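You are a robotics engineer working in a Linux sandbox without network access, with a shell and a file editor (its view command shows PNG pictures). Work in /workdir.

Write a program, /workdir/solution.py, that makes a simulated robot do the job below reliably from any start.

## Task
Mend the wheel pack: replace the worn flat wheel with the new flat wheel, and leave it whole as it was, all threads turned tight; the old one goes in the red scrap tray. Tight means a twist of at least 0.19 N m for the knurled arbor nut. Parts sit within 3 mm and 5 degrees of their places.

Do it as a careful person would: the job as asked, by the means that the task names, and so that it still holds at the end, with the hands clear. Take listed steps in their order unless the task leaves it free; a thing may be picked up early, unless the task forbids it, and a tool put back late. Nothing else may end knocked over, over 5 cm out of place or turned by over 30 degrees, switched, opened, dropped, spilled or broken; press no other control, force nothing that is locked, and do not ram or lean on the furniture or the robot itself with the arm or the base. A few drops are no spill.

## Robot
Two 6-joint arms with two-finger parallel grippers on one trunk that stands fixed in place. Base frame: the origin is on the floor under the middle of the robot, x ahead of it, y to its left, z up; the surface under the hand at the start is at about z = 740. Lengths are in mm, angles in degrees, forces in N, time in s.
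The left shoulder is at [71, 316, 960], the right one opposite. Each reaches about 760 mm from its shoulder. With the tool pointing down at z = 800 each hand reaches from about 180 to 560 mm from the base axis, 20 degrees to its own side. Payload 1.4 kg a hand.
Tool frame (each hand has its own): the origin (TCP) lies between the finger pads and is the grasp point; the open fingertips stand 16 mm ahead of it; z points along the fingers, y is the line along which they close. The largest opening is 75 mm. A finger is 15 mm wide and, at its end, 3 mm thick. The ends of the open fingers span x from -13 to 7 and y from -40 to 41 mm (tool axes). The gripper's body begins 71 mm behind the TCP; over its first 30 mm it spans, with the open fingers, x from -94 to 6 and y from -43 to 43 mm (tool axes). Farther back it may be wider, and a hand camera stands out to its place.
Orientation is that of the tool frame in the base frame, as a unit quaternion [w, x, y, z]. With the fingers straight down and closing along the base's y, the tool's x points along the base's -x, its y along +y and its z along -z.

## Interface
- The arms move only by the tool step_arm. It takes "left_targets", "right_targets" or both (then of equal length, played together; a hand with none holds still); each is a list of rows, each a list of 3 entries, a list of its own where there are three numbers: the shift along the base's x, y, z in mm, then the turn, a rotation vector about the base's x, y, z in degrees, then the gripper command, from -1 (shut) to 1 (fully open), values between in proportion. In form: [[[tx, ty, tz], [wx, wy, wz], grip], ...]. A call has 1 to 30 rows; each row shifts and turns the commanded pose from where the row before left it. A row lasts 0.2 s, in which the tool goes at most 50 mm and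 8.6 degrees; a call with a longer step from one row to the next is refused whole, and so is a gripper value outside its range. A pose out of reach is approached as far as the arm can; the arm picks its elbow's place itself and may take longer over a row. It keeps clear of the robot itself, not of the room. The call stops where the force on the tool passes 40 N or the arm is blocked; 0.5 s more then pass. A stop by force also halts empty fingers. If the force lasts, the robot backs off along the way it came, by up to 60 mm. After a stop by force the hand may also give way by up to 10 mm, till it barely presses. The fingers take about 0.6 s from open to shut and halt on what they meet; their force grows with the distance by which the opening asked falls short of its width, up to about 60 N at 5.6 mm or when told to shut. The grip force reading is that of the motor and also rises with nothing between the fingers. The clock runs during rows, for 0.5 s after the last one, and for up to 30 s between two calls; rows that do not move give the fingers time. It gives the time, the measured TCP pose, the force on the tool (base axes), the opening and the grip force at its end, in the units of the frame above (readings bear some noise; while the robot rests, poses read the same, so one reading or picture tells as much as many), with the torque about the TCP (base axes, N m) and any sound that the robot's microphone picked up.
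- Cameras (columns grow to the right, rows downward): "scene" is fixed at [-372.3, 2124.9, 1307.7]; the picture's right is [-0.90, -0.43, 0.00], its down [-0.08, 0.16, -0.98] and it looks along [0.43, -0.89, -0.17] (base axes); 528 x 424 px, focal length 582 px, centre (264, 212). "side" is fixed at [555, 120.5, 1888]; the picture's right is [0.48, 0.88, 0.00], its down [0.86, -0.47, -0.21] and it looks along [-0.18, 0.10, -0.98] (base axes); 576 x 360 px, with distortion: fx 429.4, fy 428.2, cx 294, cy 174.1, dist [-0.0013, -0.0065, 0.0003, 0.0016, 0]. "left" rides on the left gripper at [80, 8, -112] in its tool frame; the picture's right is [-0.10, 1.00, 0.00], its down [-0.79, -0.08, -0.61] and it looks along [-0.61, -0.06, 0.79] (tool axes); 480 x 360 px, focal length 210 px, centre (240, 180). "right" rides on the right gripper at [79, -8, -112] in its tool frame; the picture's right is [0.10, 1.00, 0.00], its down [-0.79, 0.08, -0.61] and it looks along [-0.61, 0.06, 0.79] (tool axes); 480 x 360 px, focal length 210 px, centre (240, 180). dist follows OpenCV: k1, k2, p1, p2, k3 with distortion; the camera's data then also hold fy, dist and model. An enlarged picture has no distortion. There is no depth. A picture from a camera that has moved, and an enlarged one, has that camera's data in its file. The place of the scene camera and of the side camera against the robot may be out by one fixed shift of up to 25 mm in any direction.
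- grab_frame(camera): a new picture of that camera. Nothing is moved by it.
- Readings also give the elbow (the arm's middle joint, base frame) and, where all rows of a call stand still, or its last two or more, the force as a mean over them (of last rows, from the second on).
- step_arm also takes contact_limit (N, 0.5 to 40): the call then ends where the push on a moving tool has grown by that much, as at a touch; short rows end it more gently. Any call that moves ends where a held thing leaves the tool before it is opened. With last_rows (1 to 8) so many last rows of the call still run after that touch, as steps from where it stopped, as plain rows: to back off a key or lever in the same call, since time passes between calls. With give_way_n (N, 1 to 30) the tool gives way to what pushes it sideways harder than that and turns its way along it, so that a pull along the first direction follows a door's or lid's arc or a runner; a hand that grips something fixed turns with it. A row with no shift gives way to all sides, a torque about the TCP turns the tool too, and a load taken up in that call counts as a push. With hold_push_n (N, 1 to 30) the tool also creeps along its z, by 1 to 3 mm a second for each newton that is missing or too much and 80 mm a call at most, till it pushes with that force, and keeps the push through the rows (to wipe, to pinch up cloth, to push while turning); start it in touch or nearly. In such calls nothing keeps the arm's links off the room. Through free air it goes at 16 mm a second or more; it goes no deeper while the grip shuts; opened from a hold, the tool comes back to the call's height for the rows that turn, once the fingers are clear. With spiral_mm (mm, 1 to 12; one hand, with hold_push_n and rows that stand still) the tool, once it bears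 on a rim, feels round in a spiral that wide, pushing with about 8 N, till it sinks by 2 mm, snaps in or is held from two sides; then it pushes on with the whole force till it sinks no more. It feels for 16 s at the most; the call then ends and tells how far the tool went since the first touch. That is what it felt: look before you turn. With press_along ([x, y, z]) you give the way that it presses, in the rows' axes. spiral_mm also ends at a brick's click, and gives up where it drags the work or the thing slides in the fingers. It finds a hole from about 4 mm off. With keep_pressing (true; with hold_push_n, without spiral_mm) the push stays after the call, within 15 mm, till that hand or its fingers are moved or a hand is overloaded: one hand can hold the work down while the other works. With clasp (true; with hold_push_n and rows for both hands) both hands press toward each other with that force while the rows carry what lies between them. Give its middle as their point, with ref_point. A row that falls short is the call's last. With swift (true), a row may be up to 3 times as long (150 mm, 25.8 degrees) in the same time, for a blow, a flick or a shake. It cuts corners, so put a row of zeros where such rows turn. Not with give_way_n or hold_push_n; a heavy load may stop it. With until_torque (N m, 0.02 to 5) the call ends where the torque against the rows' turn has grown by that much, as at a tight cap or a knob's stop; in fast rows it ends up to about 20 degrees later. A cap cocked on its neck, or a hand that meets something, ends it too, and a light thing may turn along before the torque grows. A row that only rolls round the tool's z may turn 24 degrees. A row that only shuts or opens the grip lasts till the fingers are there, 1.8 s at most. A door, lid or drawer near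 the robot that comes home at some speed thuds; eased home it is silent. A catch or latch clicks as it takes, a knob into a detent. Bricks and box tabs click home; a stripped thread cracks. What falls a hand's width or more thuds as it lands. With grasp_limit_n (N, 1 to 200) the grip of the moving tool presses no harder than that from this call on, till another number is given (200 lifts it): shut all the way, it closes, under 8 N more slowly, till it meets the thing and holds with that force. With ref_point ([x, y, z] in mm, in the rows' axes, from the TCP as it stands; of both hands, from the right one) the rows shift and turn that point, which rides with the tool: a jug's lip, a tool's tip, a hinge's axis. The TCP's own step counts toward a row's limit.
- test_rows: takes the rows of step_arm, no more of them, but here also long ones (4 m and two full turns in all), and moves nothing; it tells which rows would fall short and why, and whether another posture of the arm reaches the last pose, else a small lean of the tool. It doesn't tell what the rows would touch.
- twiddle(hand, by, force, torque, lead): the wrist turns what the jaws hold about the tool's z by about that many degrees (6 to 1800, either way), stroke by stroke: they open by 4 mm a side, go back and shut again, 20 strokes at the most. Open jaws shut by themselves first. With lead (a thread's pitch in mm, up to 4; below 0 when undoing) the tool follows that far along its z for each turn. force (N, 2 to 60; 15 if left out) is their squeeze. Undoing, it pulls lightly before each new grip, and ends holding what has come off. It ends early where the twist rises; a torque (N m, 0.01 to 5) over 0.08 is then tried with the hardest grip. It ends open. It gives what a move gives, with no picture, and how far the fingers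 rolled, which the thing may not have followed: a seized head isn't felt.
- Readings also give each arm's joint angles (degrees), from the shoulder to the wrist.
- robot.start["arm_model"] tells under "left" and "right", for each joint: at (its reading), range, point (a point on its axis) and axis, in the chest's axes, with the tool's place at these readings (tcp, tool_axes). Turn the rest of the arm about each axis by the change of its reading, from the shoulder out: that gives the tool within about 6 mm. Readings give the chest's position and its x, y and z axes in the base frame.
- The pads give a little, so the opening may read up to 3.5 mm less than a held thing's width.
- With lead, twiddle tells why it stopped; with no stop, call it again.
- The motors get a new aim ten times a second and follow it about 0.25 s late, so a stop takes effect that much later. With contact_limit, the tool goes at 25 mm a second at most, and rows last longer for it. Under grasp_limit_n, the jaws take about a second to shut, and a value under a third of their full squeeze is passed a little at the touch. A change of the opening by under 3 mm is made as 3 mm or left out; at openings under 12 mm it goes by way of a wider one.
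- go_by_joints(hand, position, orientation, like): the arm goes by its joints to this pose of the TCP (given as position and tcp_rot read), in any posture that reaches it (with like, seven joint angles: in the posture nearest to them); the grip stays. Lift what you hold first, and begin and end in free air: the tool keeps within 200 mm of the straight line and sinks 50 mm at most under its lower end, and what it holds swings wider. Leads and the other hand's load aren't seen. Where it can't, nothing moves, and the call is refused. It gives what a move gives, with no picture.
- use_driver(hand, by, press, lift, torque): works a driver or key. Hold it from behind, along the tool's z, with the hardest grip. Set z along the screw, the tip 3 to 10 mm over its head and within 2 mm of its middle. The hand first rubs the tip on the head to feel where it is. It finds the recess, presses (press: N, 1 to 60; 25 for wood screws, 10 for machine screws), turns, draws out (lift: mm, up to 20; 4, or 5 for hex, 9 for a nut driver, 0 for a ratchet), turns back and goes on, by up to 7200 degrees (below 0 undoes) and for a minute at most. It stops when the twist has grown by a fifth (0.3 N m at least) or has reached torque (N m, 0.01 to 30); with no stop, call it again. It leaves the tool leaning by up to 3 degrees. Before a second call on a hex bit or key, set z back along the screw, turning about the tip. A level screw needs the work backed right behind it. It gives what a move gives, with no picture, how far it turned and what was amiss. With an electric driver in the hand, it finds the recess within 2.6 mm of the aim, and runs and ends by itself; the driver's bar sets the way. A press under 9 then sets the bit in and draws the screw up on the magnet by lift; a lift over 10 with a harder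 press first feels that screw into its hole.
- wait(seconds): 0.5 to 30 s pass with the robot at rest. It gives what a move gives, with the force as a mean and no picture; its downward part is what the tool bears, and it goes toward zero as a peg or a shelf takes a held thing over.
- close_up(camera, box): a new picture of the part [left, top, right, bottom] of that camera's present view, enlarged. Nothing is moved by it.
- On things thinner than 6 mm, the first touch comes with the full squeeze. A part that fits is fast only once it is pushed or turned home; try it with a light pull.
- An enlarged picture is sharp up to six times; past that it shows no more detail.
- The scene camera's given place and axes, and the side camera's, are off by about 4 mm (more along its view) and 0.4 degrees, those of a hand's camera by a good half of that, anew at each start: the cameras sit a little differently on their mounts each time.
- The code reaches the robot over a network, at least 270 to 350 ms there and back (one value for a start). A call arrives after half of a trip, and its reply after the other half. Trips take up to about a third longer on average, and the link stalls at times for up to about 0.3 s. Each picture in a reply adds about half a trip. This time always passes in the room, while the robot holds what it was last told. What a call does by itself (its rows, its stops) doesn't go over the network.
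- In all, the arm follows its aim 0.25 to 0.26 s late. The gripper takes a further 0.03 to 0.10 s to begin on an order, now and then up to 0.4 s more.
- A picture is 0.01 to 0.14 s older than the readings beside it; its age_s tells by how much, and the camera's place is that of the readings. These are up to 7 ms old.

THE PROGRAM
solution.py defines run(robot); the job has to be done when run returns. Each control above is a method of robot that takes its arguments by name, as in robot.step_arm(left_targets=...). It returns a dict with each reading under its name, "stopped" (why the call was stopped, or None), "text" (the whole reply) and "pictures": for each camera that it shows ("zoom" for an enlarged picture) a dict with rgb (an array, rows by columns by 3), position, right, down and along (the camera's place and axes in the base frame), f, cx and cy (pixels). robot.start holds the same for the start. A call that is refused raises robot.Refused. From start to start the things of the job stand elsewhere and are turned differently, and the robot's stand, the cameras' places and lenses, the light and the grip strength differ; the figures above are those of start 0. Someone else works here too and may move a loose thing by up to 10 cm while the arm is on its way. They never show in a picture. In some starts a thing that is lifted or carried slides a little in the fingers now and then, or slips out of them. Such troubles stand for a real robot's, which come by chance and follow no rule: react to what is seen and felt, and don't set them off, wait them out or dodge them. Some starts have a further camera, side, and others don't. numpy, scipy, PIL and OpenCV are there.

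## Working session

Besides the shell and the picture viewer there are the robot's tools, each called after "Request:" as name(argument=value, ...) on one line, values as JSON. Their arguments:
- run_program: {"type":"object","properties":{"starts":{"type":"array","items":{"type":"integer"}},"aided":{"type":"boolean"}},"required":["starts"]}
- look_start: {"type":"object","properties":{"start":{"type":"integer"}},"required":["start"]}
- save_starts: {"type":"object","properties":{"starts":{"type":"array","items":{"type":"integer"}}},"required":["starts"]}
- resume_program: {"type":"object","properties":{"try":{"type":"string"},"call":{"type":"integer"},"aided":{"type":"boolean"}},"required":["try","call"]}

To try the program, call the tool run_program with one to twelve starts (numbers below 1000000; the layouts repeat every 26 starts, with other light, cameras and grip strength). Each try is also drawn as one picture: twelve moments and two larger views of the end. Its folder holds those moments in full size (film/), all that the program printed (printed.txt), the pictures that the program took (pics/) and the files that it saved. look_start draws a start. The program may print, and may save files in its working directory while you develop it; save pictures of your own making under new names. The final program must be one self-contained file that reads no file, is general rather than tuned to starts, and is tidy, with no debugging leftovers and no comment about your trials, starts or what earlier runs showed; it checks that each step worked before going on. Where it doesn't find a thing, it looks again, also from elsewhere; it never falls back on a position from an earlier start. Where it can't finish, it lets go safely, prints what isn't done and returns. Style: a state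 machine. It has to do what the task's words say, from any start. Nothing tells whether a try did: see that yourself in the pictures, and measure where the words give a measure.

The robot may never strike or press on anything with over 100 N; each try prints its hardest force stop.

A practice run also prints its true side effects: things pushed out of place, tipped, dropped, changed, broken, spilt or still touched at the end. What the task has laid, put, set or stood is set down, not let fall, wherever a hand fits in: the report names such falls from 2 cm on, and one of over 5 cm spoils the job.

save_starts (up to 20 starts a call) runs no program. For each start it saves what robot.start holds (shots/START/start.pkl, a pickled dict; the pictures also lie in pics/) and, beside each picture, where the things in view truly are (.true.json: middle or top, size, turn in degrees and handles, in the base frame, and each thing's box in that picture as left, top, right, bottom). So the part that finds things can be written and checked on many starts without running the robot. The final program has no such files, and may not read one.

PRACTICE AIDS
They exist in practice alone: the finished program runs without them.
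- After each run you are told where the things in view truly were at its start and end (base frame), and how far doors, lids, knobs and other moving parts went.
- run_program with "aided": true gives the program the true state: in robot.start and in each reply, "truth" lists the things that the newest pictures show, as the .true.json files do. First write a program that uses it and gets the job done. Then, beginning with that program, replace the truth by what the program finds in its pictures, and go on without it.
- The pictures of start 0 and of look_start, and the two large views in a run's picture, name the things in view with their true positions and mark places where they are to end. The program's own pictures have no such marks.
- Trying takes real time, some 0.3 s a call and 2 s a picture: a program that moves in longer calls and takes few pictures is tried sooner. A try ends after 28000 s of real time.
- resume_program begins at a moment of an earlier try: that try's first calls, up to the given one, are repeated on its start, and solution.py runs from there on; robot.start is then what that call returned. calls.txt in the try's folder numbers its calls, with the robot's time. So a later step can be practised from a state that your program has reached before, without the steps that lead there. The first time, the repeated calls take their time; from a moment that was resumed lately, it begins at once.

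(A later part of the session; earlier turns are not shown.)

```bash
cd /workdir && sed -n 1,380p src/50_job.py
```

```text
# --------------------------------------------------------------------------
# The job. Each state is a method that does one step, checks it and gives
# the next state.
# --------------------------------------------------------------------------

LEAN = 18.0
NUT_LEAN = 15.0
STEEPEST_AT_ARBOR = 27.0
STEEPEST = 48.0
NUT_LOOSE = ARBOR_TOP - 1       # the level at which the nut rests on the thread's tip
TIGHT = 0.19
TIGHTEN_TO = TIGHT + 0.4        # the reading also holds the wrist's own friction
MOST_SETBACKS = 16
SPINS = [pose(rotation=turn([0, 0, a])) for a in range(0, 180, 12)]
TIPS = [pose(UP * tip / 2, turn(turn([0, 0, a]) @ [tip, 0, 0])) for tip, every in ((14, 60), (28, 45)) for a in range(0, 360, every)]


def grip_on(part, T, heading, lean):
    """The tool's pose for gripping the hub of a part that lies at T."""
    R = attitude(heading, lean)
    behind = np.interp(lean, [LEAN, 45], [4.0, 0.0])
    tip = UP * part.grip_level - turn([0, 0, heading]) @ [behind, 0, 0]
    return unspun(T) @ pose(tip - R @ FINGERTIP, R)


def holding_at(hand, T, heading):
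    """The tool's pose that brings the held part upright to the place of T, with this heading."""
    R = FINGERS_DOWN @ turn_onto(hand.in_hand[:3, 2], -UP)
    R = turn([0, 0, heading - heading_of(R)]) @ R
    return pose(T[:3, 3] - R @ hand.in_hand[:3, 3], R)


class Job:
    def __init__(self, robot):
        self.robot = robot
        self.hands = [Hand(robot, "left"), Hand(robot, "right")]
        self.main = self.hands[0]       # the hand that works at the arbor
        self.table = TableMap()
        self.stand = None               # the stand's pose
        self.stack = list(WORN_PACK)    # the parts on the arbor, lowest first
        self.places = {}                # the poses of the loose things
        self.strays = {}                # where each part that got away was last
        self.calibrated = set()
        self.rest_trims = {}            # the corrections of each hand's readings at its resting place
        self.twist = 0.0                # the twist that the nut has been given
        self.scrapped = self.misthreaded = self.inspected = False
        self.setbacks = 0

    def run(self, state):
        while state:
            try:
                state = state()
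            except (Setback, self.robot.Refused) as setback:
                print(f"Setback in {state.__name__}: {setback}")
                self.setbacks += 1
                state = self.recover if self.setbacks < MOST_SETBACKS + 6 else self.report

    # ---- States ----------------------------------------------------------

    def survey(self):
        """Finds the pack, the tray and every part that should lie on the table, and maps the table."""
        for hand in self.hands:
            self.withdraw(hand)
            if hand not in self.calibrated:
                self.calibrate(hand)
        if self.stand is None:
            self.stand = self.search(stand_with(self.stack))
            self.main = self.nearest_hand(self.stand)
        for thing in self.missing():
            self.places[thing] = self.search(thing)
        for hand in self.hands:
            self.withdraw(hand)
            self.rest_trims.setdefault(hand, (hand.shift, hand.twist))
        self.table.update([(hand.look(), self.things()) for hand in self.hands])
        return self.plan

    def plan(self):
        """Chooses the next step from where the things are."""
        hand = self.carrier()
        if self.setbacks >= MOST_SETBACKS:
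            return self.give_up
        if hand and hand.part is WORN and TRAY in self.places and self.heading_for_tray(hand) is not None:
            return self.scrap
        if hand is self.main and hand.part is self.next_on_arbor() and self.holds_squarely(hand):
            return self.slip_on
        if hand:
            return self.set_down
        if self.strays:
            return self.trace
        if self.stand is None or self.missing():
            return self.survey
        if self.in_the_way():
            return self.pick_up
        if WORN in self.stack or (NUT in self.stack and self.misthreaded):
            return self.unscrew if NUT in self.stack else self.pull_off
        if NUT in self.stack and self.twist < TIGHTEN_TO:
            return self.screw_on
        return self.pick_up if self.loose_parts() else self.inspect

    def unscrew(self):
        """Turns the nut off, stroke by stroke, till a light pull lifts it."""
        hand = self.main
        self.twist = 0.0
        start, end = self.go_to_nut()
        for _ in range(int(10 * 360 / (end - start))):
            level = self.grip_nut(start)
            hand.move(*self.arc(level, end, PITCH))
            level = min(NUT_LOOSE, level + PITCH * (end - start) / 360)
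            if level > NUT_LOOSE - 1.0 and hand.pulls_free():
                self.misthreaded = False
                self.lift_off(NUT_LEAN)
                return self.plan
            self.swing_round(level, start)
        raise Setback("the nut doesn't come off")

    def pull_off(self):
        """Lifts the topmost part off the arbor."""
        hand, heading = self.main, self.go_over_arbor(LEAN)
        hand.move(self.grip_on_arbor(self.top_level() + 3, heading, LEAN), step=12)
        self.close_on(hand, self.stack[-1], lambda: self.grip_on_arbor(self.top_level(), heading, LEAN))
        self.lift_off(LEAN)
        return self.plan

    def set_down(self):
        """Lays the held part on the table: where the other hand reaches it too, if that has to carry it on."""
        hand = self.carrier()
        part, taker = hand.part, self.user_of(hand.part)
        for _ in range(4):
            choice = (taker is not hand and self.free_place(hand, taker)) or self.free_place(hand)
            if not choice:
                raise Setback(f"no room for the {part.name}")
            place, heading = choice
            self.travel(hand, holding_at(hand, standing(place, 40), heading))
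            if self.is_bare(hand, place):
                break
        else:
            raise Setback(f"no bare place for the {part.name}")
        hand.study_load()
        self.places[part] = self.lay(hand, standing(place), heading)
        self.relocate(hand, part, 12)
        return self.plan

    def scrap(self):
        """Lays the worn wheel in the middle of the tray."""
        hand = self.carrier()
        heading = self.heading_for_tray(hand)
        self.travel(hand, holding_at(hand, shifted(self.places[TRAY], UP * 55), heading))
        hand.study_load()
        hand.move(holding_at(hand, shifted(self.relocate(hand, TRAY, 30), UP * 42), heading))
        self.places[WORN] = self.lay(hand, shifted(self.relocate(hand, TRAY, 10), UP * TRAY_FLOOR), heading)
        self.check_scrapped(hand)
        return self.plan

    def pick_up(self):
        """Takes the part that is due from the table, with the hand that needs it if that one reaches it."""
        part = self.in_the_way() or self.next_from_table()
        hand, heading, lean = self.choose_grip(part)
        hand.jaws = READY_OPENING
        self.travel(hand, shifted(grip_on(part, self.places[part], heading, lean), UP * 38))
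        hand.move(shifted(grip_on(part, self.relocate(hand, part, 30), heading, lean), UP * 20))
        hand.move(shifted(grip_on(part, self.relocate(hand, part, 8), heading, lean), UP * 1), step=8)
        self.close_on(hand, part, lambda: grip_on(part, self.relocate(hand, part, 6), heading, lean))
        place = self.places.pop(part)
        hand.part, hand.in_hand = part, inverse(grip_on(part, place, heading, lean)) @ place
        self.table.vacate(place[:3, 3], part.radius + 10)
        hand.move(shifted(hand.pose, UP * 36), step=8)
        hand.study_load()
        return self.plan

    def slip_on(self):
        """Lines the held part up with the arbor and lowers it to its seat; the nut goes onto the thread's tip."""
        hand, part = self.main, self.main.part
        heading = self.stroke()[1] - 25 if part is NUT else hand.bearing(self.stand)
        seat = NUT_LOOSE if part is NUT else top_of(self.stack)
        self.travel(hand, holding_at(hand, self.on_arbor(ARBOR_TOP + 18), heading))
        hand.study_load()
        self.sight_stand(self.stack, 20)
        self.line_up(ARBOR_TOP + 4, heading, 0.7 if part is NUT else 1.1)
        self.push_down(seat, heading)
        if part is NUT:
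            return self.start_thread
        hand.let_go()
        self.stack.append(part)
        hand.move(shifted(hand.pose, UP * 15), step=10)
        self.top_level()
        return self.plan

    def start_thread(self):
        """Gives the nut its first stroke under a light push, and lets go only if the thread has taken."""
        hand = self.main
        headings = np.arange(heading_of(hand.pose), self.stroke()[0], -6)
        hand.move(*[holding_at(hand, self.on_arbor(NUT_LOOSE - 4), heading) for heading in headings])
        threaded = hand.pose
        if hand.pulls_free():
            raise Setback("the nut's thread didn't take")
        hand.move(threaded)
        hand.let_go()
        self.stack.append(NUT)
        return self.plan

    def screw_on(self):
        """Runs the nut down its thread till it is near its seat or gets stiff."""
        end, start = self.go_to_nut(clockwise=True)
        lead, seat = PITCH * (start - end) / 360, top_of(self.stack[:-1])
        for _ in range(int(10 * 360 / (start - end))):
            level = self.grip_nut(start)
            if level < seat + lead + 0.5 or self.main.move(*self.arc(level, end, PITCH), until_torque=0.35):
                return self.tighten
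            self.swing_round(level - lead, start)
        self.misthreaded = True
        raise Setback("the nut doesn't run down its thread")

    def tighten(self):
        """Turns the gripped nut home in short steps, feeling the twist after each."""
        hand, (end, start), seat = self.main, self.stroke(), top_of(self.stack[:-1])
        level = self.top_level()
        for _ in range(6):
            while heading_of(hand.pose) > end + 10 and hand.torque < TIGHTEN_TO:
                step = 10 if hand.torque < TIGHT else 2
                hand.move(*self.arc(level, heading_of(hand.corrected(hand.aim)) - step), swing=4)
            twist = hand.torque
            hand.let_go()
            if twist >= TIGHTEN_TO:
                break
            self.swing_round(level, start)
            level = self.grip_nut(start)
        else:
            raise Setback("the nut doesn't get tight")
        if self.top_level() > seat + 1.0:
            self.misthreaded = True
            raise Setback("the nut has jammed above its seat")
        self.twist = twist
        return self.plan

    def inspect(self):
        """Looks the mended pack and the tray over, and leaves the hands clear."""
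        hand = self.main
        self.go_over_arbor(LEAN)
        if self.top_level() > top_of(self.stack[:-1]) + 1.5:
            self.twist = 0.0
            raise Setback("the nut is off its seat")
        for hand in self.hands:
            self.withdraw(hand)
        self.check_scrapped(self.nearest_hand(self.places[TRAY]))
        self.inspected = True
        return self.report

    def recover(self):
        """After a setback: notes a part that got away, opens empty jaws and lifts the hands clear."""
        for hand in self.hands:
            if hand.part and not hand.grips_hub:
                self.strays[hand.part], hand.part = hand.held, None
            if hand.jaws == 0 and not hand.part:
                hand.let_go()
            lowest = hand.held if hand.part else hand.pose @ pose(FINGERTIP)
            at_arbor = self.stand is not None and apart(lowest, self.stand) < 30
            rise = TABLE + (ARBOR_TOP + 18 if at_arbor else 45) - lowest[2, 3]
            if rise > 0:
                hand.move(self.within_reach(hand, shifted(hand.pose, UP * rise)), step=6)
        return self.plan

    def trace(self):
        """Looks for a part that got away: on the arbor, then round the place where it was last, from three sides."""
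        part, last = next(iter(self.strays.items()))
        hand = self.nearest_hand(last)
        hand.jaws = FULL_OPENING
        for swerve in (0, 50, -50):
            heading = hand.bearing(last) + swerve
            over = shifted(standing(last[:3, 3]), turn([0, 0, heading]) @ [-15, 0, 175 if apart(last, self.stand) < 160 else 130])
            self.travel(hand, self.within_reach(hand, pose(over[:3, 3], attitude(heading, 24))))
            if hand is self.main and apart(last, self.stand) < 80 and self.is_seated(part):
                break
            seen = self.spot(hand, part, last)
            if seen is not None:
                self.places[part] = seen
                break
        del self.strays[part]
        return self.plan

    def give_up(self):
        """Lays down what is still held and takes the hands away."""
        hand = self.carrier()
        if hand:
            place, heading = self.free_place(hand) or (hand.held[:2, 3], heading_of(hand.pose))
            rest = standing(place, self.table.at(self.table.heights(self.things(), 20), place))
            self.travel(hand, holding_at(hand, shifted(rest, UP * 40), heading))
            self.lay(hand, rest, heading)
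        for hand in self.hands:
            self.withdraw(hand)
        return self.report

    def report(self):
        undone = [f"the {part.name} isn't on the arbor" for part in MENDED_PACK if part not in self.stack]
        undone += ["the nut hasn't been tightened"] * (self.twist < TIGHTEN_TO)
        undone += ["the worn wheel isn't in the scrap tray"] * (not self.scrapped)
        undone += ["the last check is missing"] * (not self.inspected)
        if undone:
            print("Not done: " + "; ".join(undone) + ".")
        else:
            print(f"Done: the pack is mended, its nut read {self.twist:.2f} N m, and the worn wheel is in the tray.")

    # ---- What is where ---------------------------------------------------

    def other(self, hand):
        return self.hands[1 - self.hands.index(hand)]

    def carrier(self):
        return next((hand for hand in self.hands if hand.part), None)

    def nearest_hand(self, T):
        return min(self.hands, key=lambda hand: norm(hand.arm.base[:2] - T[:2, 3]))

    def user_of(self, part):
        """The hand that has to bring this part to its last place."""
        return self.nearest_hand(self.places[TRAY]) if part is WORN and TRAY in self.places else self.main

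    def holds_squarely(self, hand):
        """Whether the part sits in the fingers at a lean that suits the work at the arbor."""
        return angle_between(hand.in_hand[:3, 2], attitude(0, LEAN + 2)[2]) < 12

    def loose_parts(self):
        """The parts that are neither on the arbor, in a hand nor scrapped."""
        taken = self.stack + [hand.part for hand in self.hands] + [WORN] * self.scrapped
        return [part for part in MENDED_PACK + [WORN] if part not in taken]

    def missing(self):
        return [thing for thing in [TRAY] + self.loose_parts() if thing not in self.places]

    def next_on_arbor(self):
        return None if WORN in self.stack or NUT in self.stack else MENDED_PACK[len(self.stack)]

    def next_from_table(self):
        """The worn wheel is scrapped at once if the tray's hand reaches it, else after the pack is mended."""
        if not self.scrapped and (not self.next_on_arbor() or self.grip_for(self.user_of(WORN), WORN, STEEPEST)):
            return WORN
        return self.next_on_arbor()

    def lies_free(self, thing, T):
        """Whether the thing lies flat at T, on nothing but the table."""
        return tilt(T) < 7 and all(apart(T, where) > thing.radius + min(other.radius, 60) - 5
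                                   for other, where in self.things() if other.name != thing.name)

    def in_the_way(self):
        """A part that has come to lie on or against something else, and can be gripped there."""
        for part in self.loose_parts():
            if not self.lies_free(part, self.places[part]) and any(self.grip_for(h, part, STEEPEST) for h in self.hands):
                if not any(apart(self.places[part], T) < part.radius + other.radius and T[2, 3] > self.places[part][2, 3] + 2
                           for other, T in self.places.items() if other is not TRAY):
                    return part
        return None

    def things(self):
        fixed = [] if self.stand is None else [(stand_with(self.stack), self.stand)]
        return fixed + list(self.places.items())

    def blockers(self, hand, thing):
        """What may stand between the hand's camera and this thing."""
        return hand.load + [(other, T) for other, T in self.things() if other.name != thing.name and other is not TRAY]

    # ---- Looking ---------------------------------------------------------

    def lookouts(self, hand):
        """Poses from which the hand's camera overlooks the table. The hand rests in the first."""
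        for x, y, z, heading, lean in ((300, 320, 1020, -12, 24), (330, 220, 1010, -35, 22), (300, 380, 1010, 20, 18),
                                       (420, 260, 1000, -10, 26), (260, 280, 1000, -10, 5)):
            yield pose([x, hand.outward * y, z], attitude(hand.outward * heading, lean))

    def calibrate(self, hand):
        """Learns how the hand's camera sits, and how it renders the table's colour."""
        for lookout in self.lookouts(hand):
            self.travel(hand, lookout)
            if hand.find_own_fingers():
                hand.wood = hand.look().tone_of_wood()
                self.calibrated.add(hand)
                return
        raise Setback(f"the {hand.side} camera doesn't show its fingers")

    def search(self, thing):
        """Looks for a thing all over the table, from one lookout after another."""
        for lookouts in zip(*(self.lookouts(hand) for hand in self.hands)):
```

```bash
cd /workdir && sed -n 381,720p src/50_job.py; cat src/90_run.py
```

```text
            leads = []
            for hand, lookout in zip(self.hands, lookouts):
                self.travel(hand, lookout, alone=False)
                places = self.table.likely_places(hand.look(), thing, self.blockers(hand, thing))
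                leads += [(rank, norm(place - hand.arm.base[:2]), hand, place) for rank, place in enumerate(places[:3])]
            for _, _, hand, place in sorted(leads, key=lambda lead: lead[:2]):
                seen = self.recognise(hand, thing, standing(place), 35, anyhow=True)
                if seen is not None:
                    return hand.level_by(seen) if thing.boxes else self.settled(hand, thing, seen)
        raise Setback(f"the {thing.name} is nowhere to be seen")

    def settled(self, hand, thing, seen):
        """The pose of a thing as seen; if it lies free on the table, it also serves to correct the hand's readings."""
        return hand.level_by(seen) if thing is TRAY or self.lies_free(thing, seen) else seen

    def spot(self, hand, thing, last):
        """The pose of a thing that was last seen nearby, from where the hand is; None if it doesn't show."""
        places = self.table.likely_places(hand.look(), thing, self.blockers(hand, thing))
        guesses = [standing(place) for place in places if apart(standing(place), last) < 220][:3]
        under = self.table.at(self.table.heights(self.things(), 0, without=thing), last[:3, 3])
        for guess in guesses + [standing(last[:3, 3], min(under, SHOULDER))]:
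            seen = self.recognise(hand, thing, guess, 40, anyhow=True)
            if seen is not None:
                return seen
        return None

    def recognise(self, hand, thing, guess, span, anyhow=False):
        """The pose of the thing near guess, or None. With anyhow it may also be turned, raised or tipped."""
        view, others = hand.look_at(thing, guess, span), self.blockers(hand, thing)
        if thing.by_outline:
            view.keep_outlines(thing.colour)
        rounds = [[guess]]
        if anyhow and thing.boxes:
            rounds = [[guess @ spin for spin in SPINS]]
        elif anyhow:
            ray = view.camera[:3, 3] - guess[:3, 3]
            rounds += [[shifted(guess, ray * rise / ray[2]) for rise in (-25, 25, 50, 75, 100)] + [guess @ tip for tip in TIPS]]
        for guesses in rounds:
            seen, support = best_of(view.find(thing, T, span, others, sway=8.0 if anyhow else 4.0) for T in guesses)
            if span > 10:
                seen, support = view.find(thing, seen, 8, others)
            if support > thing.good_fit and -70 < seen[2, 3] - TABLE < 140 and view.has_colour(thing, seen, others):
                return seen
        return None

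    def relocate(self, hand, thing, span):
        """Looks anew at a loose thing. It is a setback if the thing has left its place."""
        last = self.places[thing]
        seen = self.recognise(hand, thing, last, span)
        if seen is None:
            seen = self.spot(hand, thing, last)
        if seen is None:
            del self.places[thing]
            raise Setback(f"the {thing.name} isn't where it was")
        self.places[thing] = self.settled(hand, thing, seen)
        if apart(seen, last) > max(span, 15):
            self.table.vacate(last[:3, 3], thing.radius + 10)
            raise Setback(f"the {thing.name} has moved")
        return self.places[thing]

    def is_bare(self, hand, place):
        """Whether the table shows bare round the held part as it hovers over this place."""
        hit, shown = self.table.lay_out(hand.look(), "wood", 0, hand.load + self.things())
        clutter = ndimage.binary_opening(shown & ~hit, np.ones((3, 3)))
        if not (clutter & (self.table.distance(place) < max(hand.part.radius, 35) + 8)).any():
            return True
        self.table.bare &= ~clutter
        return False

    def check_scrapped(self, hand):
        self.scrapped = False
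        tray = self.relocate(hand, TRAY, 40)
        wheel = self.recognise(hand, WORN, shifted(tray, UP * TRAY_FLOOR), 20)
        self.places.pop(WORN, None)
        if wheel is None or apart(wheel, tray) > 30:
            raise Setback("the worn wheel doesn't show in the tray")
        self.scrapped = True

    def sight_stand(self, parts, span, others=()):
        """Corrects the main hand's readings by the stand with these parts on it. Gives the view."""
        hand, shape = self.main, stand_with(parts)
        for width in (span, 30):
            view = hand.look_at(stand_with(self.stack), self.stand, width)
            seen, support = view.find(shape, self.stand, width, hand.load + list(others), sway=2.0)
            if support > shape.good_fit:
                hand.trim(seen, self.stand)
                view.camera = hand.pose @ hand.mount
                return view
        raise Setback("the pack doesn't look as it should")

    def top_level(self):
        """The height over the table of the topmost part, which has to show on its seat or its thread."""
        part, seat = self.stack[-1], top_of(self.stack[:-1])
        if part is NUT:
            view = self.sight_stand(self.stack[:-1], 8, [(NUT, self.on_arbor(z)) for z in (seat, ARBOR_TOP)])
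        else:
            view = self.sight_stand(self.stack, 8)
        levels = np.arange(seat - 1.6, (NUT_LOOSE if part is NUT else seat) + 1.7, 0.2)
        level, support = best_of((z, view.support(part, inverse(view.camera) @ self.on_arbor(z), (), 0.9)) for z in levels)
        if support < part.good_fit or not view.has_colour(part, self.on_arbor(level)):
            self.strays[self.stack.pop()] = self.on_arbor(seat)
            raise Setback(f"the {part.name} doesn't show in its place on the arbor")
        return level

    def is_seated(self, part):
        """Whether a part that got away has dropped into its place on the arbor. If so, it counts to the stack."""
        below = list(self.stack)
        try:
            self.stack = below + [part]
            self.top_level()
        except Setback:
            self.stack = below
        return part in self.stack

    # ---- Choosing places and grips ---------------------------------------

    def headroom(self, goal, heights):
        """How far the fingers and the camera stay above the things on the table at this pose."""
        fingers, camera = apply(goal, FINGER_POINTS), apply(goal, CAMERA_POINTS)
        under = self.table.at(heights, fingers)
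        gaps = np.r_[(fingers[:, 2] - under)[under > 0], camera[:, 2] - self.table.at(heights, camera)]
        return gaps.min() - TABLE

    def suits(self, hand, goal, heights, spare):
        return (self.headroom(goal, heights) > spare and hand.margin(goal) > spare
                and hand.margin(shifted(goal, UP * 45)) > spare / 2)

    def stance(self, hand, part, T, steepest, heights, spare):
        """The heading and the least lean with which the hand can grip the part at T, or None."""
        if norm(T[:2, 3] - hand.arm.base[:2]) < 530 + 4 * steepest:
            for lean in np.arange(NUT_LEAN if part is NUT else LEAN, steepest + 1, 3):
                for heading in hand.bearing(T) + np.array([0, 15, -15, 30, -30, 50, -50, 75, -75]):
                    if self.suits(hand, grip_on(part, T, heading, lean), heights, spare):
                        return heading, lean
        return None

    def grip_for(self, hand, part, steepest):
        """The stance for a loose part that leaves the most room, or None."""
        for berth, spare in ((24, 12), (12, 5), (0, 0)):
            heights = self.table.heights(self.things(), berth, without=part)
            stance = self.stance(hand, part, self.places[part], steepest, heights, spare)
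            if stance or steepest < STEEPEST and berth <= 12:
                return stance
        return None

    def choose_grip(self, part):
        user = self.user_of(part)
        nearest = self.nearest_hand(self.places[part])
        for hand, steepest in ((user, STEEPEST_AT_ARBOR), (nearest, STEEPEST), (self.other(nearest), STEEPEST)):
            stance = self.grip_for(hand, part, steepest)
            if stance:
                return (hand, *stance)
        del self.places[part]
        raise Setback(f"the {part.name} is out of reach")

    def heading_for(self, hand, T, heights, spare=10):
        """A heading with which the hand can lay its part at T, or None."""
        headings = hand.bearing(T) + np.array([0, 15, -15, 30, -30, 50, -50])
        return next((h for h in headings if self.suits(hand, holding_at(hand, T, h), heights, spare)), None)

    def heading_for_tray(self, hand):
        return self.heading_for(hand, self.places[TRAY], self.table.heights(self.things(), 12, without=TRAY), 4)

    def free_place(self, hand, taker=None):
        """A bare place for the held part, and the heading to lay it with. The taker has to reach it too."""
        part, things = hand.part, self.things()
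        spare = self.table.room(things) - max(part.radius, 35)
        heights = self.table.heights(things, 20)
        wish = np.array([400.0, 0.0]) if taker else hand.arm.base[:2] + [380, hand.outward * 130]
        cost = (self.table.distance(wish) - 4 * np.minimum(spare, 45))[::4, ::4]
        usable = (spare > 15)[::4, ::4]
        for place in self.table.xy[::4, ::4][usable][np.argsort(cost[usable])][:120]:
            heading = self.heading_for(hand, standing(place), heights)
            if heading is not None and (not taker or self.stance(taker, part, standing(place), STEEPEST_AT_ARBOR, heights, 12)):
                return place, heading
        return None

    # ---- Moving ----------------------------------------------------------

    def withdraw(self, hand):
        self.travel(hand, next(self.lookouts(hand)), alone=False)
        hand.shift, hand.twist = self.rest_trims.get(hand, (hand.shift, hand.twist))

    def travel(self, hand, goal, alone=True):
        """Goes to the goal above whatever stands between, keeping a held part low. The other hand makes way first."""
        if alone:
            self.withdraw(self.other(hand))
        start = hand.pose
        way, rotation = way_between(start, goal)
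        if norm(way) < 45 and norm(rotation) < 8 and goal[2, 3] > TABLE + 220:
            return
        heights, underside = np.minimum(self.table.heights(self.things(), 28), 150), hand.underside()
        count = int(max(norm(way) / 24, norm(rotation) / 8)) + 2
        path = [stepped(start, share * way, share * rotation) for share in np.linspace(0, 1, count)]
        levels = []
        for T in path:
            points = apply(T, underside)
            clear = T[2, 3] + 18 + (TABLE + self.table.at(heights, points) - points[:, 2]).max()
            levels.append(max(clear, min(start[2, 3], goal[2, 3]) if hand.part else T[2, 3]))
        levels = ndimage.maximum_filter1d(levels, 3)
        levels = np.minimum(np.maximum.accumulate(levels), np.maximum.accumulate(levels[::-1])[::-1])
        path = [self.within_reach(hand, shifted(T, UP * (level - T[2, 3]))) for T, level in zip(path, levels)]
        hand.move(*path, goal, step=28 if hand.part else 40)

    def within_reach(self, hand, T):
        """T, with the fingers leaning out, or else drawn toward the shoulder, as far as it takes to reach it."""
        outward = unit((T[:3, 3] - hand.arm.base) * [1, 1, 0])
        options = (stepped(T, -outward * max(0, 6 * (k - 4)), np.cross(outward, UP) * 2 * min(k, 4)) for k in range(25))
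        return next((option for option in options if hand.margin(option) > 1), T)

    def close_on(self, hand, part, sight_grip):
        """Looks and corrects till the open jaws stand round the hub, then shuts them."""
        for attempt in range(6):
            grip = sight_grip()
            off = grip[:3, 3] - hand.pose[:3, 3]
            if norm(off / [1.6, 1.6, 1.0]) < 1 + 0.3 * attempt:
                if hand.shut():
                    return
                break
            if norm(off) > 10:
                break
            hand.move(grip, fine=True)
        raise Setback(f"no hold on the {part.name}")

    def lay(self, hand, T, heading):
        """Lowers the held part at T till it bears, lets go and lifts the hand. Gives the part's pose."""
        hand.move(holding_at(hand, shifted(T, UP * 16), heading), step=10)
        free = hand.lag[2]
        for depth in range(0, 32, 4):
            hand.move(holding_at(hand, shifted(T, -UP * depth), heading), step=4)
            if hand.lag[2] > min(free, 2) + 3.5:
                break
        else:
            raise Setback(f"the {hand.part.name} meets nothing to rest on")
        laid = hand.held
        hand.let_go()
        hand.move(shifted(hand.pose, UP * 30), step=12)
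        return laid

    # ---- Work at the arbor -----------------------------------------------

    def on_arbor(self, level):
        return standing(self.stand[:3, 3], level)

    def grip_on_arbor(self, level, heading, lean):
        return grip_on(self.stack[-1], self.on_arbor(level), heading, lean)

    def go_over_arbor(self, lean):
        """Brings the open jaws over the arbor, and gives their heading."""
        hand, heading = self.main, self.main.bearing(self.stand)
        hand.jaws = READY_OPENING
        level = ARBOR_TOP + (26 if NUT in self.stack else 10)
        self.travel(hand, self.within_reach(hand, self.grip_on_arbor(level, heading, lean)))
        return heading

    def lift_off(self, lean):
        """Draws the gripped part up and clear of the arbor."""
        hand = self.main
        hand.part = self.stack.pop()
        hand.in_hand = inverse(grip_on(hand.part, pose(), 0, lean))
        hand.move(shifted(hand.pose, UP * (TABLE + ARBOR_TOP + 8 - hand.held[2, 3])), step=6)
        hand.move(holding_at(hand, self.on_arbor(ARBOR_TOP + 16), hand.bearing(self.stand)))
        hand.study_load()
        self.sight_stand(self.stack, 8)

    def sight_load(self):
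        """The pose of the held part, measured against the stand."""
        self.main.study_load()
        self.sight_stand(self.stack, 6)
        return self.main.held

    def line_up(self, level, heading, tolerance):
        """Brings the held part onto the arbor's axis at this level."""
        hand = self.main
        for attempt in range(7):
            hand.move(holding_at(hand, self.on_arbor(level), heading), step=5, fine=True)
            held = self.sight_load()
            if apart(held, self.stand) < tolerance + 0.2 * attempt and tilt(held) < 1.5 + 0.2 * attempt:
                return
        raise Setback(f"the {hand.part.name} doesn't line up with the arbor")

    def push_down(self, seat, heading):
        """Lowers the held part along the arbor to its seat."""
        hand = self.main
        level = hand.held[2, 3] - TABLE
        for _ in range(7):
            entering = level > SHOULDER - 3
            hand.move(holding_at(hand, self.on_arbor(max(seat - 3, level - (12 if entering else 20))), heading), step=3, fine=level > SHOULDER + 2)
            before, level = level, self.sight_load()[2, 3] - TABLE
            if level < seat + 1.5:
                return
            if level > before - 2:
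                break
        raise Setback(f"the {hand.part.name} doesn't go down the arbor")

    def stroke(self):
        """The least and the greatest heading at which the main hand reaches the nut."""
        hand, bearing = self.main, self.main.bearing(self.stand)
        ends = []
        for way in (-1, 1):
            reach = 30
            while reach < 95 and all(hand.margin(grip_on(NUT, self.on_arbor(level), bearing + way * (reach + 5), NUT_LEAN)) > 4
                                     for level in (SHOULDER, ARBOR_TOP + 8)):
                reach += 5
            ends.append(bearing + way * reach)
        return ends

    def go_to_nut(self, clockwise=False):
        """Sets the open jaws round the nut, ready for a stroke. Gives the stroke's ends."""
        hand = self.main
        if apart(hand.pose, self.stand) > 12 or hand.pose[2, 3] > TABLE + ARBOR_TOP + 25:
            heading = self.go_over_arbor(NUT_LEAN)
            hand.move(self.grip_on_arbor(self.top_level() + 2, heading, NUT_LEAN), step=10)
        level, ends = self.top_level(), self.stroke()
        self.swing_round(level + 1, ends[clockwise])
        return ends

    def arc(self, level, end, pitch=0.0, swing=8.0):
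        """Grips on the nut from the hand's heading to another, rising with the thread's pitch."""
        start = heading_of(self.main.corrected(self.main.aim))
        headings = np.linspace(start, end, int(abs(end - start) / swing) + 2)[1:]
        return [self.grip_on_arbor(level + pitch * (h - start) / 360, h, NUT_LEAN) for h in headings]

    def grip_nut(self, heading):
        """Grips the nut, and gives its level."""
        level = self.top_level()
        self.main.move(self.grip_on_arbor(level, heading, NUT_LEAN))
        if not self.main.shut():
            raise Setback("no hold on the nut")
        return level

    def swing_round(self, level, heading):
        """Opens the jaws and takes them round the nut to this heading."""
        hand = self.main
        if hand.lag[2] < -3:
            hand.move(hand.pose)
        hand.jaws = READY_OPENING + 6
        hand.move(*self.arc(level, heading, swing=14), swing=20, first=1, swift=True)


def run(robot):
    job = Job(robot)
    job.run(job.survey)
```

```bash
cd /workdir && cat build.sh; cat devtail.py; cat exp_full.py; cat lg.sh; cat mkresume.py; ls; ls runs 2>/dev/null
```

```text
#!/bin/bash
# build.sh [exp.py]: development build with recorder; without argument the final file
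cd /workdir
if [ -n "$1" ]; then cat src/0*.py src/[1-8]*.py devtail.py $1 > solution.py; else cat src/*.py > solution.py; fi
python3 -m py_compile solution.py; date
# ---- development recorder
import pickle as _pk, time as _time
np.set_printoptions(precision=2,suppress=True,linewidth=200)
_LF=open('log.txt','w')
def _p(*a):
    print(*a,file=_LF);_LF.flush()
class _Rec:
    def __init__(s,r): s.r=r; s.start=r.start; s.Refused=r.Refused; s.n=0; s.truth=r.start.get('truth'); s.t=0
    def __getattr__(s,k):
        def f(**a):
            t0=_time.time(); o=getattr(s.r,k)(**a); s.n+=1; _TM[k]=_TM.get(k,np.zeros(2))+[1,_time.time()-t0]
            if o.get('truth'): s.truth=o['truth']
            if 'time' in o:
                s.t=o['time']
                h='right' if 'right_targets' in a or a.get('hand')=='right' else 'left'
                rows=a.get(h+'_targets',[])
                tot=(np.sum([r[0] for r in rows],0).round(1),np.sum([r[1] for r in rows],0).round(1)) if rows else ('','')
                ex=[l for l in o['text'].split('\n') if not l.startswith(('time','left_','right_','chest','left joints','right joints'))]
                _p(f'#{s.n} t{s.t:.0f} {k[:4]} {h[0]} n{len(rows)}',*tot,{x:y for x,y in a.items() if 'targets' not in x} or '','->',o[h+'_position'],'F',o[h+'_contact_force'],'T',o[h+'_torque'],'w',o[h+'_grip_width'],o[h+'_finger_force'],o['stopped'] or '',ex or '')
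            return o
        return f
_REC=[None];_TM={}
_find0=View.find
_LOG=open('finds.pkl','wb')
def _find(self,shape,guess,span=0.0,others=(),**k):
    T,s=_find0(self,shape,guess,span,others,**k)
    if _QUIET[0] and span>8: return T,s
    n=_REC[0].n
    _p(f'  @{n} find {getattr(shape,"name","fingers")} span {span} s={s:.2f} at',T[:3,3],'d',T[:3,3]-guess[:3,3],'rot',turn_vector(T[:3,:3]@guess[:3,:3].T))
    _pk.dump(dict(n=n,png=cv2.imencode('.png',self.rgb,[cv2.IMWRITE_PNG_COMPRESSION,1])[1],f=self.f,centre=self.centre,camera=self.camera,tool=self.tool,opening=self.opening,wood=self.wood,shape=shape.__dict__,guess=guess,T=T,s=s,k=dict(k,span=span,others=[(o.__dict__,w) for o,w in others]),truth=_REC[0].truth),_LOG);_LOG.flush()
    return T,s
View.find=_find
_QUIET=[False]
_rec0=Job.recognise
def _recognise(self,hand,thing,guess,span,anyhow=False):
    _QUIET[0]=anyhow
    try: return _rec0(self,hand,thing,guess,span,anyhow)
    finally: _QUIET[0]=False
Job.recognise=_recognise
def _logged(name):
    f=getattr(Job,name)
    def g(self,*a,**k):
        _p(f'== {name} (call {_REC[0].n}, cpu {_time.process_time():.0f})',[p.name for p in self.stack],[h.part.name for h in self.hands if h.part])
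        _pk.dump((_REC[0].n,name,_state(self)),_ST);_ST.flush()
        try: return f(self,*a,**k)
        except Exception as e:
            _p('!! ',name,repr(e));raise
    g.__name__=name
    setattr(Job,name,g)
_ST=open('states.pkl','wb')
_ALL={t.name:t for t in MENDED_PACK+[WORN,TRAY]}
def _enc(v):
    if isinstance(v,Thing): return ('thing',v.name)
    if isinstance(v,Hand): return ('hand',v.side)
    if isinstance(v,TableMap): return ('table',v.__dict__)
    if isinstance(v,View): return ('view',v.__dict__)
    if isinstance(v,Arm): return ('arm',v.__dict__)
    if isinstance(v,list): return ('list',[_enc(x) for x in v])
    if isinstance(v,set): return ('set',[_enc(x) for x in v])
    if isinstance(v,dict): return ('dict',[(_enc(k),_enc(x)) for k,x in v.items()])
    return ('raw',v)
def _state(J):
    import zlib
    return zlib.compress(_pk.dumps(dict(job={k:_enc(v) for k,v in J.__dict__.items() if k!='robot'},hands=[{k:_enc(v) for k,v in h.__dict__.items() if k not in('robot','lens')} for h in J.hands],lens=[(h.lens.width,h.lens.height,h.lens.f,h.lens.centre) for h in J.hands])),1)
def _restore(robot,blob):
    import zlib
    d=_pk.loads(zlib.decompress(blob));H={s:Hand.__new__(Hand) for s in('left','right')}
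    def dec(e):
        t,v=e
        if t=='thing': return _ALL[v]
        if t=='hand': return H[v]
        if t in('table','view','arm'):
            c=dict(table=TableMap,view=View,arm=Arm)[t];o=c.__new__(c);o.__dict__.update(v);return o
        if t=='list': return [dec(x) for x in v]
        if t=='set': return {dec(x) for x in v}
        if t=='dict': return {dec(k):dec(x) for k,x in v}
        return v
    for h,hd,l in zip(H.values(),d['hands'],d['lens']):
        h.__dict__.update({k:dec(v) for k,v in hd.items()});h.robot=robot
        h.lens=View.__new__(View);h.lens.width,h.lens.height,h.lens.f,h.lens.centre=l
    J=Job.__new__(Job);J.__dict__.update({k:dec(v) for k,v in d['job'].items()});J.robot=robot
    return J
for _n in 'survey unscrew pull_off set_down scrap pick_up slip_on start_thread screw_on tighten inspect recover trace give_up report'.split():
    if hasattr(Job,_n): _logged(_n)
def _cu(robot,cam,X,r):
    p=robot.start['pictures'][cam] if cam in robot.start.get('pictures',{}) else robot.grab_frame(camera=cam)['pictures'][cam]
    robot.start.setdefault('pictures',{})[cam]=p
    d=np.array(X,float)-p['position'];z=d@p['along']
    uv=np.array([p['cx']+p['f']*(d@p['right'])/z,p['cy']+p['f']*(d@p['down'])/z]); h=r*p['f']/z
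    H,W=p['rgb'].shape[:2]
    return robot.close_up(camera=cam,box=[max(0,int(uv[0]-h*1.25)),max(0,int(uv[1]-h)),min(W,int(uv[0]+h*1.25)),min(H,int(uv[1]+h))])
def _tr(*names):
    for t in _REC[0].truth or []:
        if any(n in t['name'] for n in names) and 'centre' in t: _p('    TRUE',t['name'],t['centre'],t['yaw'],t['tilt'],t['foot_top_z'],{k:v for k,v in t.items() if k not in('name','centre','yaw','tilt','foot_top_z','size')} or '')
_tl0=Job.top_level
def _tl(self):
    v=_tl0(self);_p('    level',round(float(v),1));_tr(self.stack[-1].name);return v
Job.top_level=_tl
_send0=Hand.send
def _send(self,rows,**k):
    try: return _send0(self,rows,**k)
    finally: _p('      lag',self.lag,turn_vector(self.read[:3,:3]@self.aim[:3,:3].T))
Hand.send=_send
_sl0=Hand.study_load
def _sl(self):
    _sl0(self);_tr(self.part.name)
Hand.study_load=_sl
_hc0=View.has_colour
def _hc(self,thing,T,others=()):
    ok=_hc0(self,thing,T,others)
    if not thing.by_outline:
        inner, outer, level = thing.band
        hit, shown = self.sample(self.colour(thing.colour), around(T, 0.35 * inner + 0.65 * outer, level, level), others)
        _p('    colour',thing.colour,hit.sum()//2,shown.sum()//2)
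    return ok
View.has_colour=_hc
def run(robot):
    robot=_REC[0]=_Rec(robot);J=Job(robot)
    try: J.run(J.survey)
    finally: _p(_TM,'cpu',_time.process_time())
#!/bin/bash
# lg.sh run from to : compact log between call numbers
python3 - "$@" <<'PY'
import sys,re
run,a,b=sys.argv[1],int(sys.argv[2]),int(sys.argv[3]);n=0;out=''
for l in open(f'/workdir/runs/{run}/log.txt'):
    m=re.match(r'\s*[#@](\d+)',l)
    if m:n=int(m[1])
    if a<=n<=b:
        l=re.sub(r'\s+',' ',l).replace('[ ','[').replace(' ]',']').replace(',','').replace(' step ',' ').replace('knurled arbor ','').replace(' wheel','').replace("'",'').replace('grasp_limit_n','g').replace('[0. 0. 0.]','0').strip()
        out+=(' ' if l.startswith(('lag','level','TRUE','colour')) else '\n')+l
print(out)
PY
# mkresume.py run call exp.py : builds a development solution that starts from the recorded state
import sys,pickle,base64,os
run,call,exp=sys.argv[1],int(sys.argv[2]),sys.argv[3]
f=open(f'/workdir/runs/{run}/states.pkl','rb');S=[]
while True:
    try:S.append(pickle.load(f))
    except EOFError:break
n,name,blob=[s for s in S if s[0]==call][-1]
open('/workdir/_exp.py','w').write(f'''import base64
def _begin(robot):
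    robot=_REC[0]=_Rec(robot);robot.n={n}
    J=_restore(robot,base64.b64decode({base64.b64encode(blob)!r}))
    return robot,J,getattr(J,{name!r})
'''+open(exp).read())
print(n,name);os.system('/workdir/build.sh _exp.py')
__pycache__
_exp.py
build.sh
bundle.pkl
bundle.py
dev.py
dev0.py
devtail.py
exp1.py
exp_full.py
exp_survey.py
exp_tight.py
fingfit.py
kin.py
lg.sh
mkresume.py
mont.py
mountstat.py
pics
runs
sf.py
shots
solution.py
src
start0
summ.py
t.py
traytest.py
v
003_start4
004_start4
005_start4
006_start4
007_start4
008_start1
008_start18
008_start22
008_start8
009_start1
009_start22
009_start8
010_start1
010_start18
010_start3
010_start8
011_start8
012_start8
```

Request:
run_program(starts=[1,3,7,15], aided=true)

```text
start 1: the program ran to its end; ended at 695 s after 256 calls; force stops 0; side effects: none; picture: runs/013_start1/film.png
truly, at the start (base frame, mm): new flat wheel middle [678.0, -112.0, 750.0], turned -5.0 degrees; bevel wheel middle [553.0, 315.0, 814.0], turned -90.0 degrees; thick spacer middle [553.0, 315.0, 828.0], turned -90.0 degrees; dish wheel middle [553.0, 315.0, 841.0], turned -90.0 degrees; knurled arbor nut middle [553.0, 315.0, 857.0], turned -90.0 degrees; worn flat wheel middle [553.0, 315.0, 794.0], turned -90.0 degrees; red scrap tray top [513.0, -255.0, 744.0], turned -90.0 degrees; red scrap tray middle [513.0, -255.0, 751.0], turned -90.0 degrees; desk code reader middle [503.0, 55.0, 769.0], turned -80.0 degrees
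truly, at the end (base frame, mm): thin spacer middle [553.0, 314.0, 780.0], turned -90.0 degrees; new flat wheel middle [678.0, -112.0, 750.0], turned -5.0 degrees; bevel wheel middle [443.0, 322.0, 749.0], turned -90.0 degrees; thick spacer middle [584.0, 471.0, 745.0], turned -73.0 degrees; dish wheel middle [488.0, 530.0, 748.0], turned -63.0 degrees; knurled arbor nut middle [439.0, 423.0, 748.0], turned 3.0 degrees; worn flat wheel middle [571.0, 185.0, 750.0], turned -110.0 degrees; red scrap tray top [513.0, -255.0, 744.0], turned -90.0 degrees; red scrap tray middle [513.0, -255.0, 751.0], turned -90.0 degrees; desk code reader middle [503.0, 55.0, 769.0], turned -80.0 degrees
Setback in set_down: the bevel wheel slipped out of the left hand
Setback in set_down: no room for the worn flat wheel
Setback in set_down: no room for the worn flat wheel
Setback in set_down: no room for the worn flat wheel
Setback in set_down: no room for the worn flat wheel
Setback in set_down: no room for the worn flat wheel
Setback in set_down: no room for the worn flat wheel
Setback in set_down: no room for the worn flat wheel
Setback in set_down: no room for the worn flat wheel
Setback in set_down: no room for the worn flat wheel
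Setback in set_down: no room for the worn flat wheel
Setback in set_down: no room for the worn flat wheel
Setback in set_down: no room for the worn flat wheel
Setback in set_down: no room for the worn flat wheel
Setback in set_down: no room for the worn flat wheel
Setback in set_down: no room for the worn flat wheel
Not done: the new flat wheel isn't on the arbor; the bevel wheel isn't on the arbor; the thick spacer isn't on the arbor; the dish wheel isn't on the arbor; the knurled arbor nut isn't on the arbor; the nut hasn't been tightened; the worn wheel isn't in the scrap tray; the last check is missing.

start 3: the program ran to its end; ended at 895 s after 541 calls; force stops 0; side effects: none; picture: runs/013_start3/film.png
truly, at the start (base frame, mm): new flat wheel middle [579.0, 95.0, 750.0], turned 120.0 degrees; bevel wheel middle [553.0, 215.0, 814.0], turned -90.0 degrees; thick spacer middle [553.0, 215.0, 828.0], turned -90.0 degrees; dish wheel middle [553.0, 215.0, 841.0], turned -90.0 degrees; knurled arbor nut middle [553.0, 215.0, 857.0], turned -90.0 degrees; worn flat wheel middle [553.0, 215.0, 794.0], turned -90.0 degrees; red scrap tray top [521.0, -277.0, 744.0], turned -21.0 degrees; desk code reader middle [503.0, -45.0, 769.0], turned -80.0 degrees; red scrap tray middle [521.0, -277.0, 751.0], turned -21.0 degrees
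truly, at the end (base frame, mm): thin spacer middle [553.0, 214.0, 780.0], turned -90.0 degrees; new flat wheel middle [553.0, 215.0, 794.0], turned 165.0 degrees; bevel wheel middle [553.0, 215.0, 814.0], turned -90.0 degrees; thick spacer middle [553.0, 215.0, 828.0], turned -89.0 degrees; dish wheel middle [553.0, 215.0, 841.0], turned -87.0 degrees; knurled arbor nut middle [553.0, 215.0, 857.0], turned -37.0 degrees; worn flat wheel middle [521.0, -280.0, 754.0], turned -153.0 degrees; red scrap tray top [521.0, -277.0, 744.0], turned -21.0 degrees; red scrap tray middle [521.0, -277.0, 751.0], turned -21.0 degrees; desk code reader middle [503.0, -45.0, 769.0], turned -80.0 degrees
Setback in pick_up: the new flat wheel has moved
Setback in slip_on: the new flat wheel can't be made out in the fingers
Setback in slip_on: the new flat wheel can't be made out in the fingers
Setback in slip_on: the new flat wheel can't be made out in the fingers
Setback in slip_on: the new flat wheel can't be made out in the fingers
Setback in slip_on: the new flat wheel can't be made out in the fingers
Setback in slip_on: the new flat wheel can't be made out in the fingers
Setback in slip_on: the new flat wheel can't be made out in the fingers
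Done: the pack is mended, its nut read 0.61 N m, and the worn wheel is in the tray.

start 7: the program ran to its end; ended at 853 s after 504 calls; force stops 0; side effects: none; picture: runs/013_start7/film.png
truly, at the start (base frame, mm): new flat wheel middle [383.0, -73.0, 750.0], turned -145.0 degrees; bevel wheel middle [553.0, 315.0, 814.0], turned -90.0 degrees; thick spacer middle [553.0, 315.0, 828.0], turned -90.0 degrees; dish wheel middle [553.0, 315.0, 841.0], turned -90.0 degrees; knurled arbor nut middle [553.0, 315.0, 857.0], turned -90.0 degrees; worn flat wheel middle [553.0, 315.0, 794.0], turned -90.0 degrees; red scrap tray top [513.0, -255.0, 744.0], turned -90.0 degrees; desk code reader middle [503.0, 55.0, 769.0], turned -80.0 degrees; red scrap tray middle [513.0, -255.0, 751.0], turned -90.0 degrees
truly, at the end (base frame, mm): new flat wheel middle [553.0, 315.0, 794.0], turned -83.0 degrees; bevel wheel middle [553.0, 315.0, 814.0], turned -90.0 degrees; thick spacer middle [553.0, 315.0, 828.0], turned -91.0 degrees; dish wheel middle [553.0, 315.0, 841.0], turned -91.0 degrees; knurled arbor nut middle [553.0, 315.0, 857.0], turned 51.0 degrees; worn flat wheel middle [517.0, -257.0, 754.0], turned -159.0 degrees; red scrap tray top [513.0, -255.0, 744.0], turned -90.0 degrees; red scrap tray middle [513.0, -255.0, 751.0], turned -90.0 degrees; desk code reader middle [503.0, 55.0, 769.0], turned -80.0 degrees
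Setback in pick_up: the new flat wheel has moved
Done: the pack is mended, its nut read 0.66 N m, and the worn wheel is in the tray.

start 15: the program ran to its end; ended at 561 s after 297 calls; force stops 0; side effects: none; picture: runs/013_start15/film.png
truly, at the start (base frame, mm): new flat wheel middle [665.0, -72.0, 750.0], turned -14.0 degrees; bevel wheel middle [553.0, 315.0, 814.0], turned -90.0 degrees; thick spacer middle [553.0, 315.0, 828.0], turned -90.0 degrees; dish wheel middle [553.0, 315.0, 841.0], turned -90.0 degrees; knurled arbor nut middle [553.0, 315.0, 857.0], turned -90.0 degrees; worn flat wheel middle [553.0, 315.0, 794.0], turned -90.0 degrees; red scrap tray top [513.0, -255.0, 744.0], turned -90.0 degrees; desk code reader middle [503.0, 55.0, 769.0], turned -80.0 degrees; red scrap tray middle [513.0, -255.0, 751.0], turned -90.0 degrees
truly, at the end (base frame, mm): thin spacer middle [553.0, 315.0, 780.0], turned -91.0 degrees; new flat wheel middle [539.0, -134.0, 750.0], turned -7.0 degrees; bevel wheel middle [422.0, 188.0, 749.0], turned -109.0 degrees; thick spacer middle [424.0, 353.0, 745.0], turned -84.0 degrees; dish wheel middle [531.0, 562.0, 748.0], turned -63.0 degrees; knurled arbor nut middle [487.0, 470.0, 748.0], turned -97.0 degrees; worn flat wheel middle [517.0, -257.0, 754.0], turned -168.0 degrees; red scrap tray top [513.0, -256.0, 744.0], turned -90.0 degrees; red scrap tray middle [513.0, -256.0, 751.0], turned -90.0 degrees; desk code reader middle [503.0, 55.0, 769.0], turned -80.0 degrees
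Setback in set_down: no bare place for the new flat wheel
Setback in set_down: no room for the new flat wheel
Setback in set_down: no room for the new flat wheel
Setback in set_down: no room for the new flat wheel
Setback in set_down: no room for the new flat wheel
Setback in set_down: no room for the new flat wheel
Setback in set_down: no room for the new flat wheel
Setback in set_down: no room for the new flat wheel
Setback in set_down: no room for the new flat wheel
Setback in set_down: no room for the new flat wheel
Setback in set_down: no room for the new flat wheel
Setback in set_down: no room for the new flat wheel
Setback in set_down: no room for the new flat wheel
Setback in set_down: no room for the new flat wheel
Setback in set_down: no room for the new flat wheel
Setback in set_down: no room for the new flat wheel
Setback in give_up: the new flat wheel meets nothing to rest on
Not done: the new flat wheel isn't on the arbor; the bevel wheel isn't on the arbor; the thick spacer isn't on the arbor; the dish wheel isn't on the arbor; the knurled arbor nut isn't on the arbor; the nut hasn't been tightened; the last check is missing.
```

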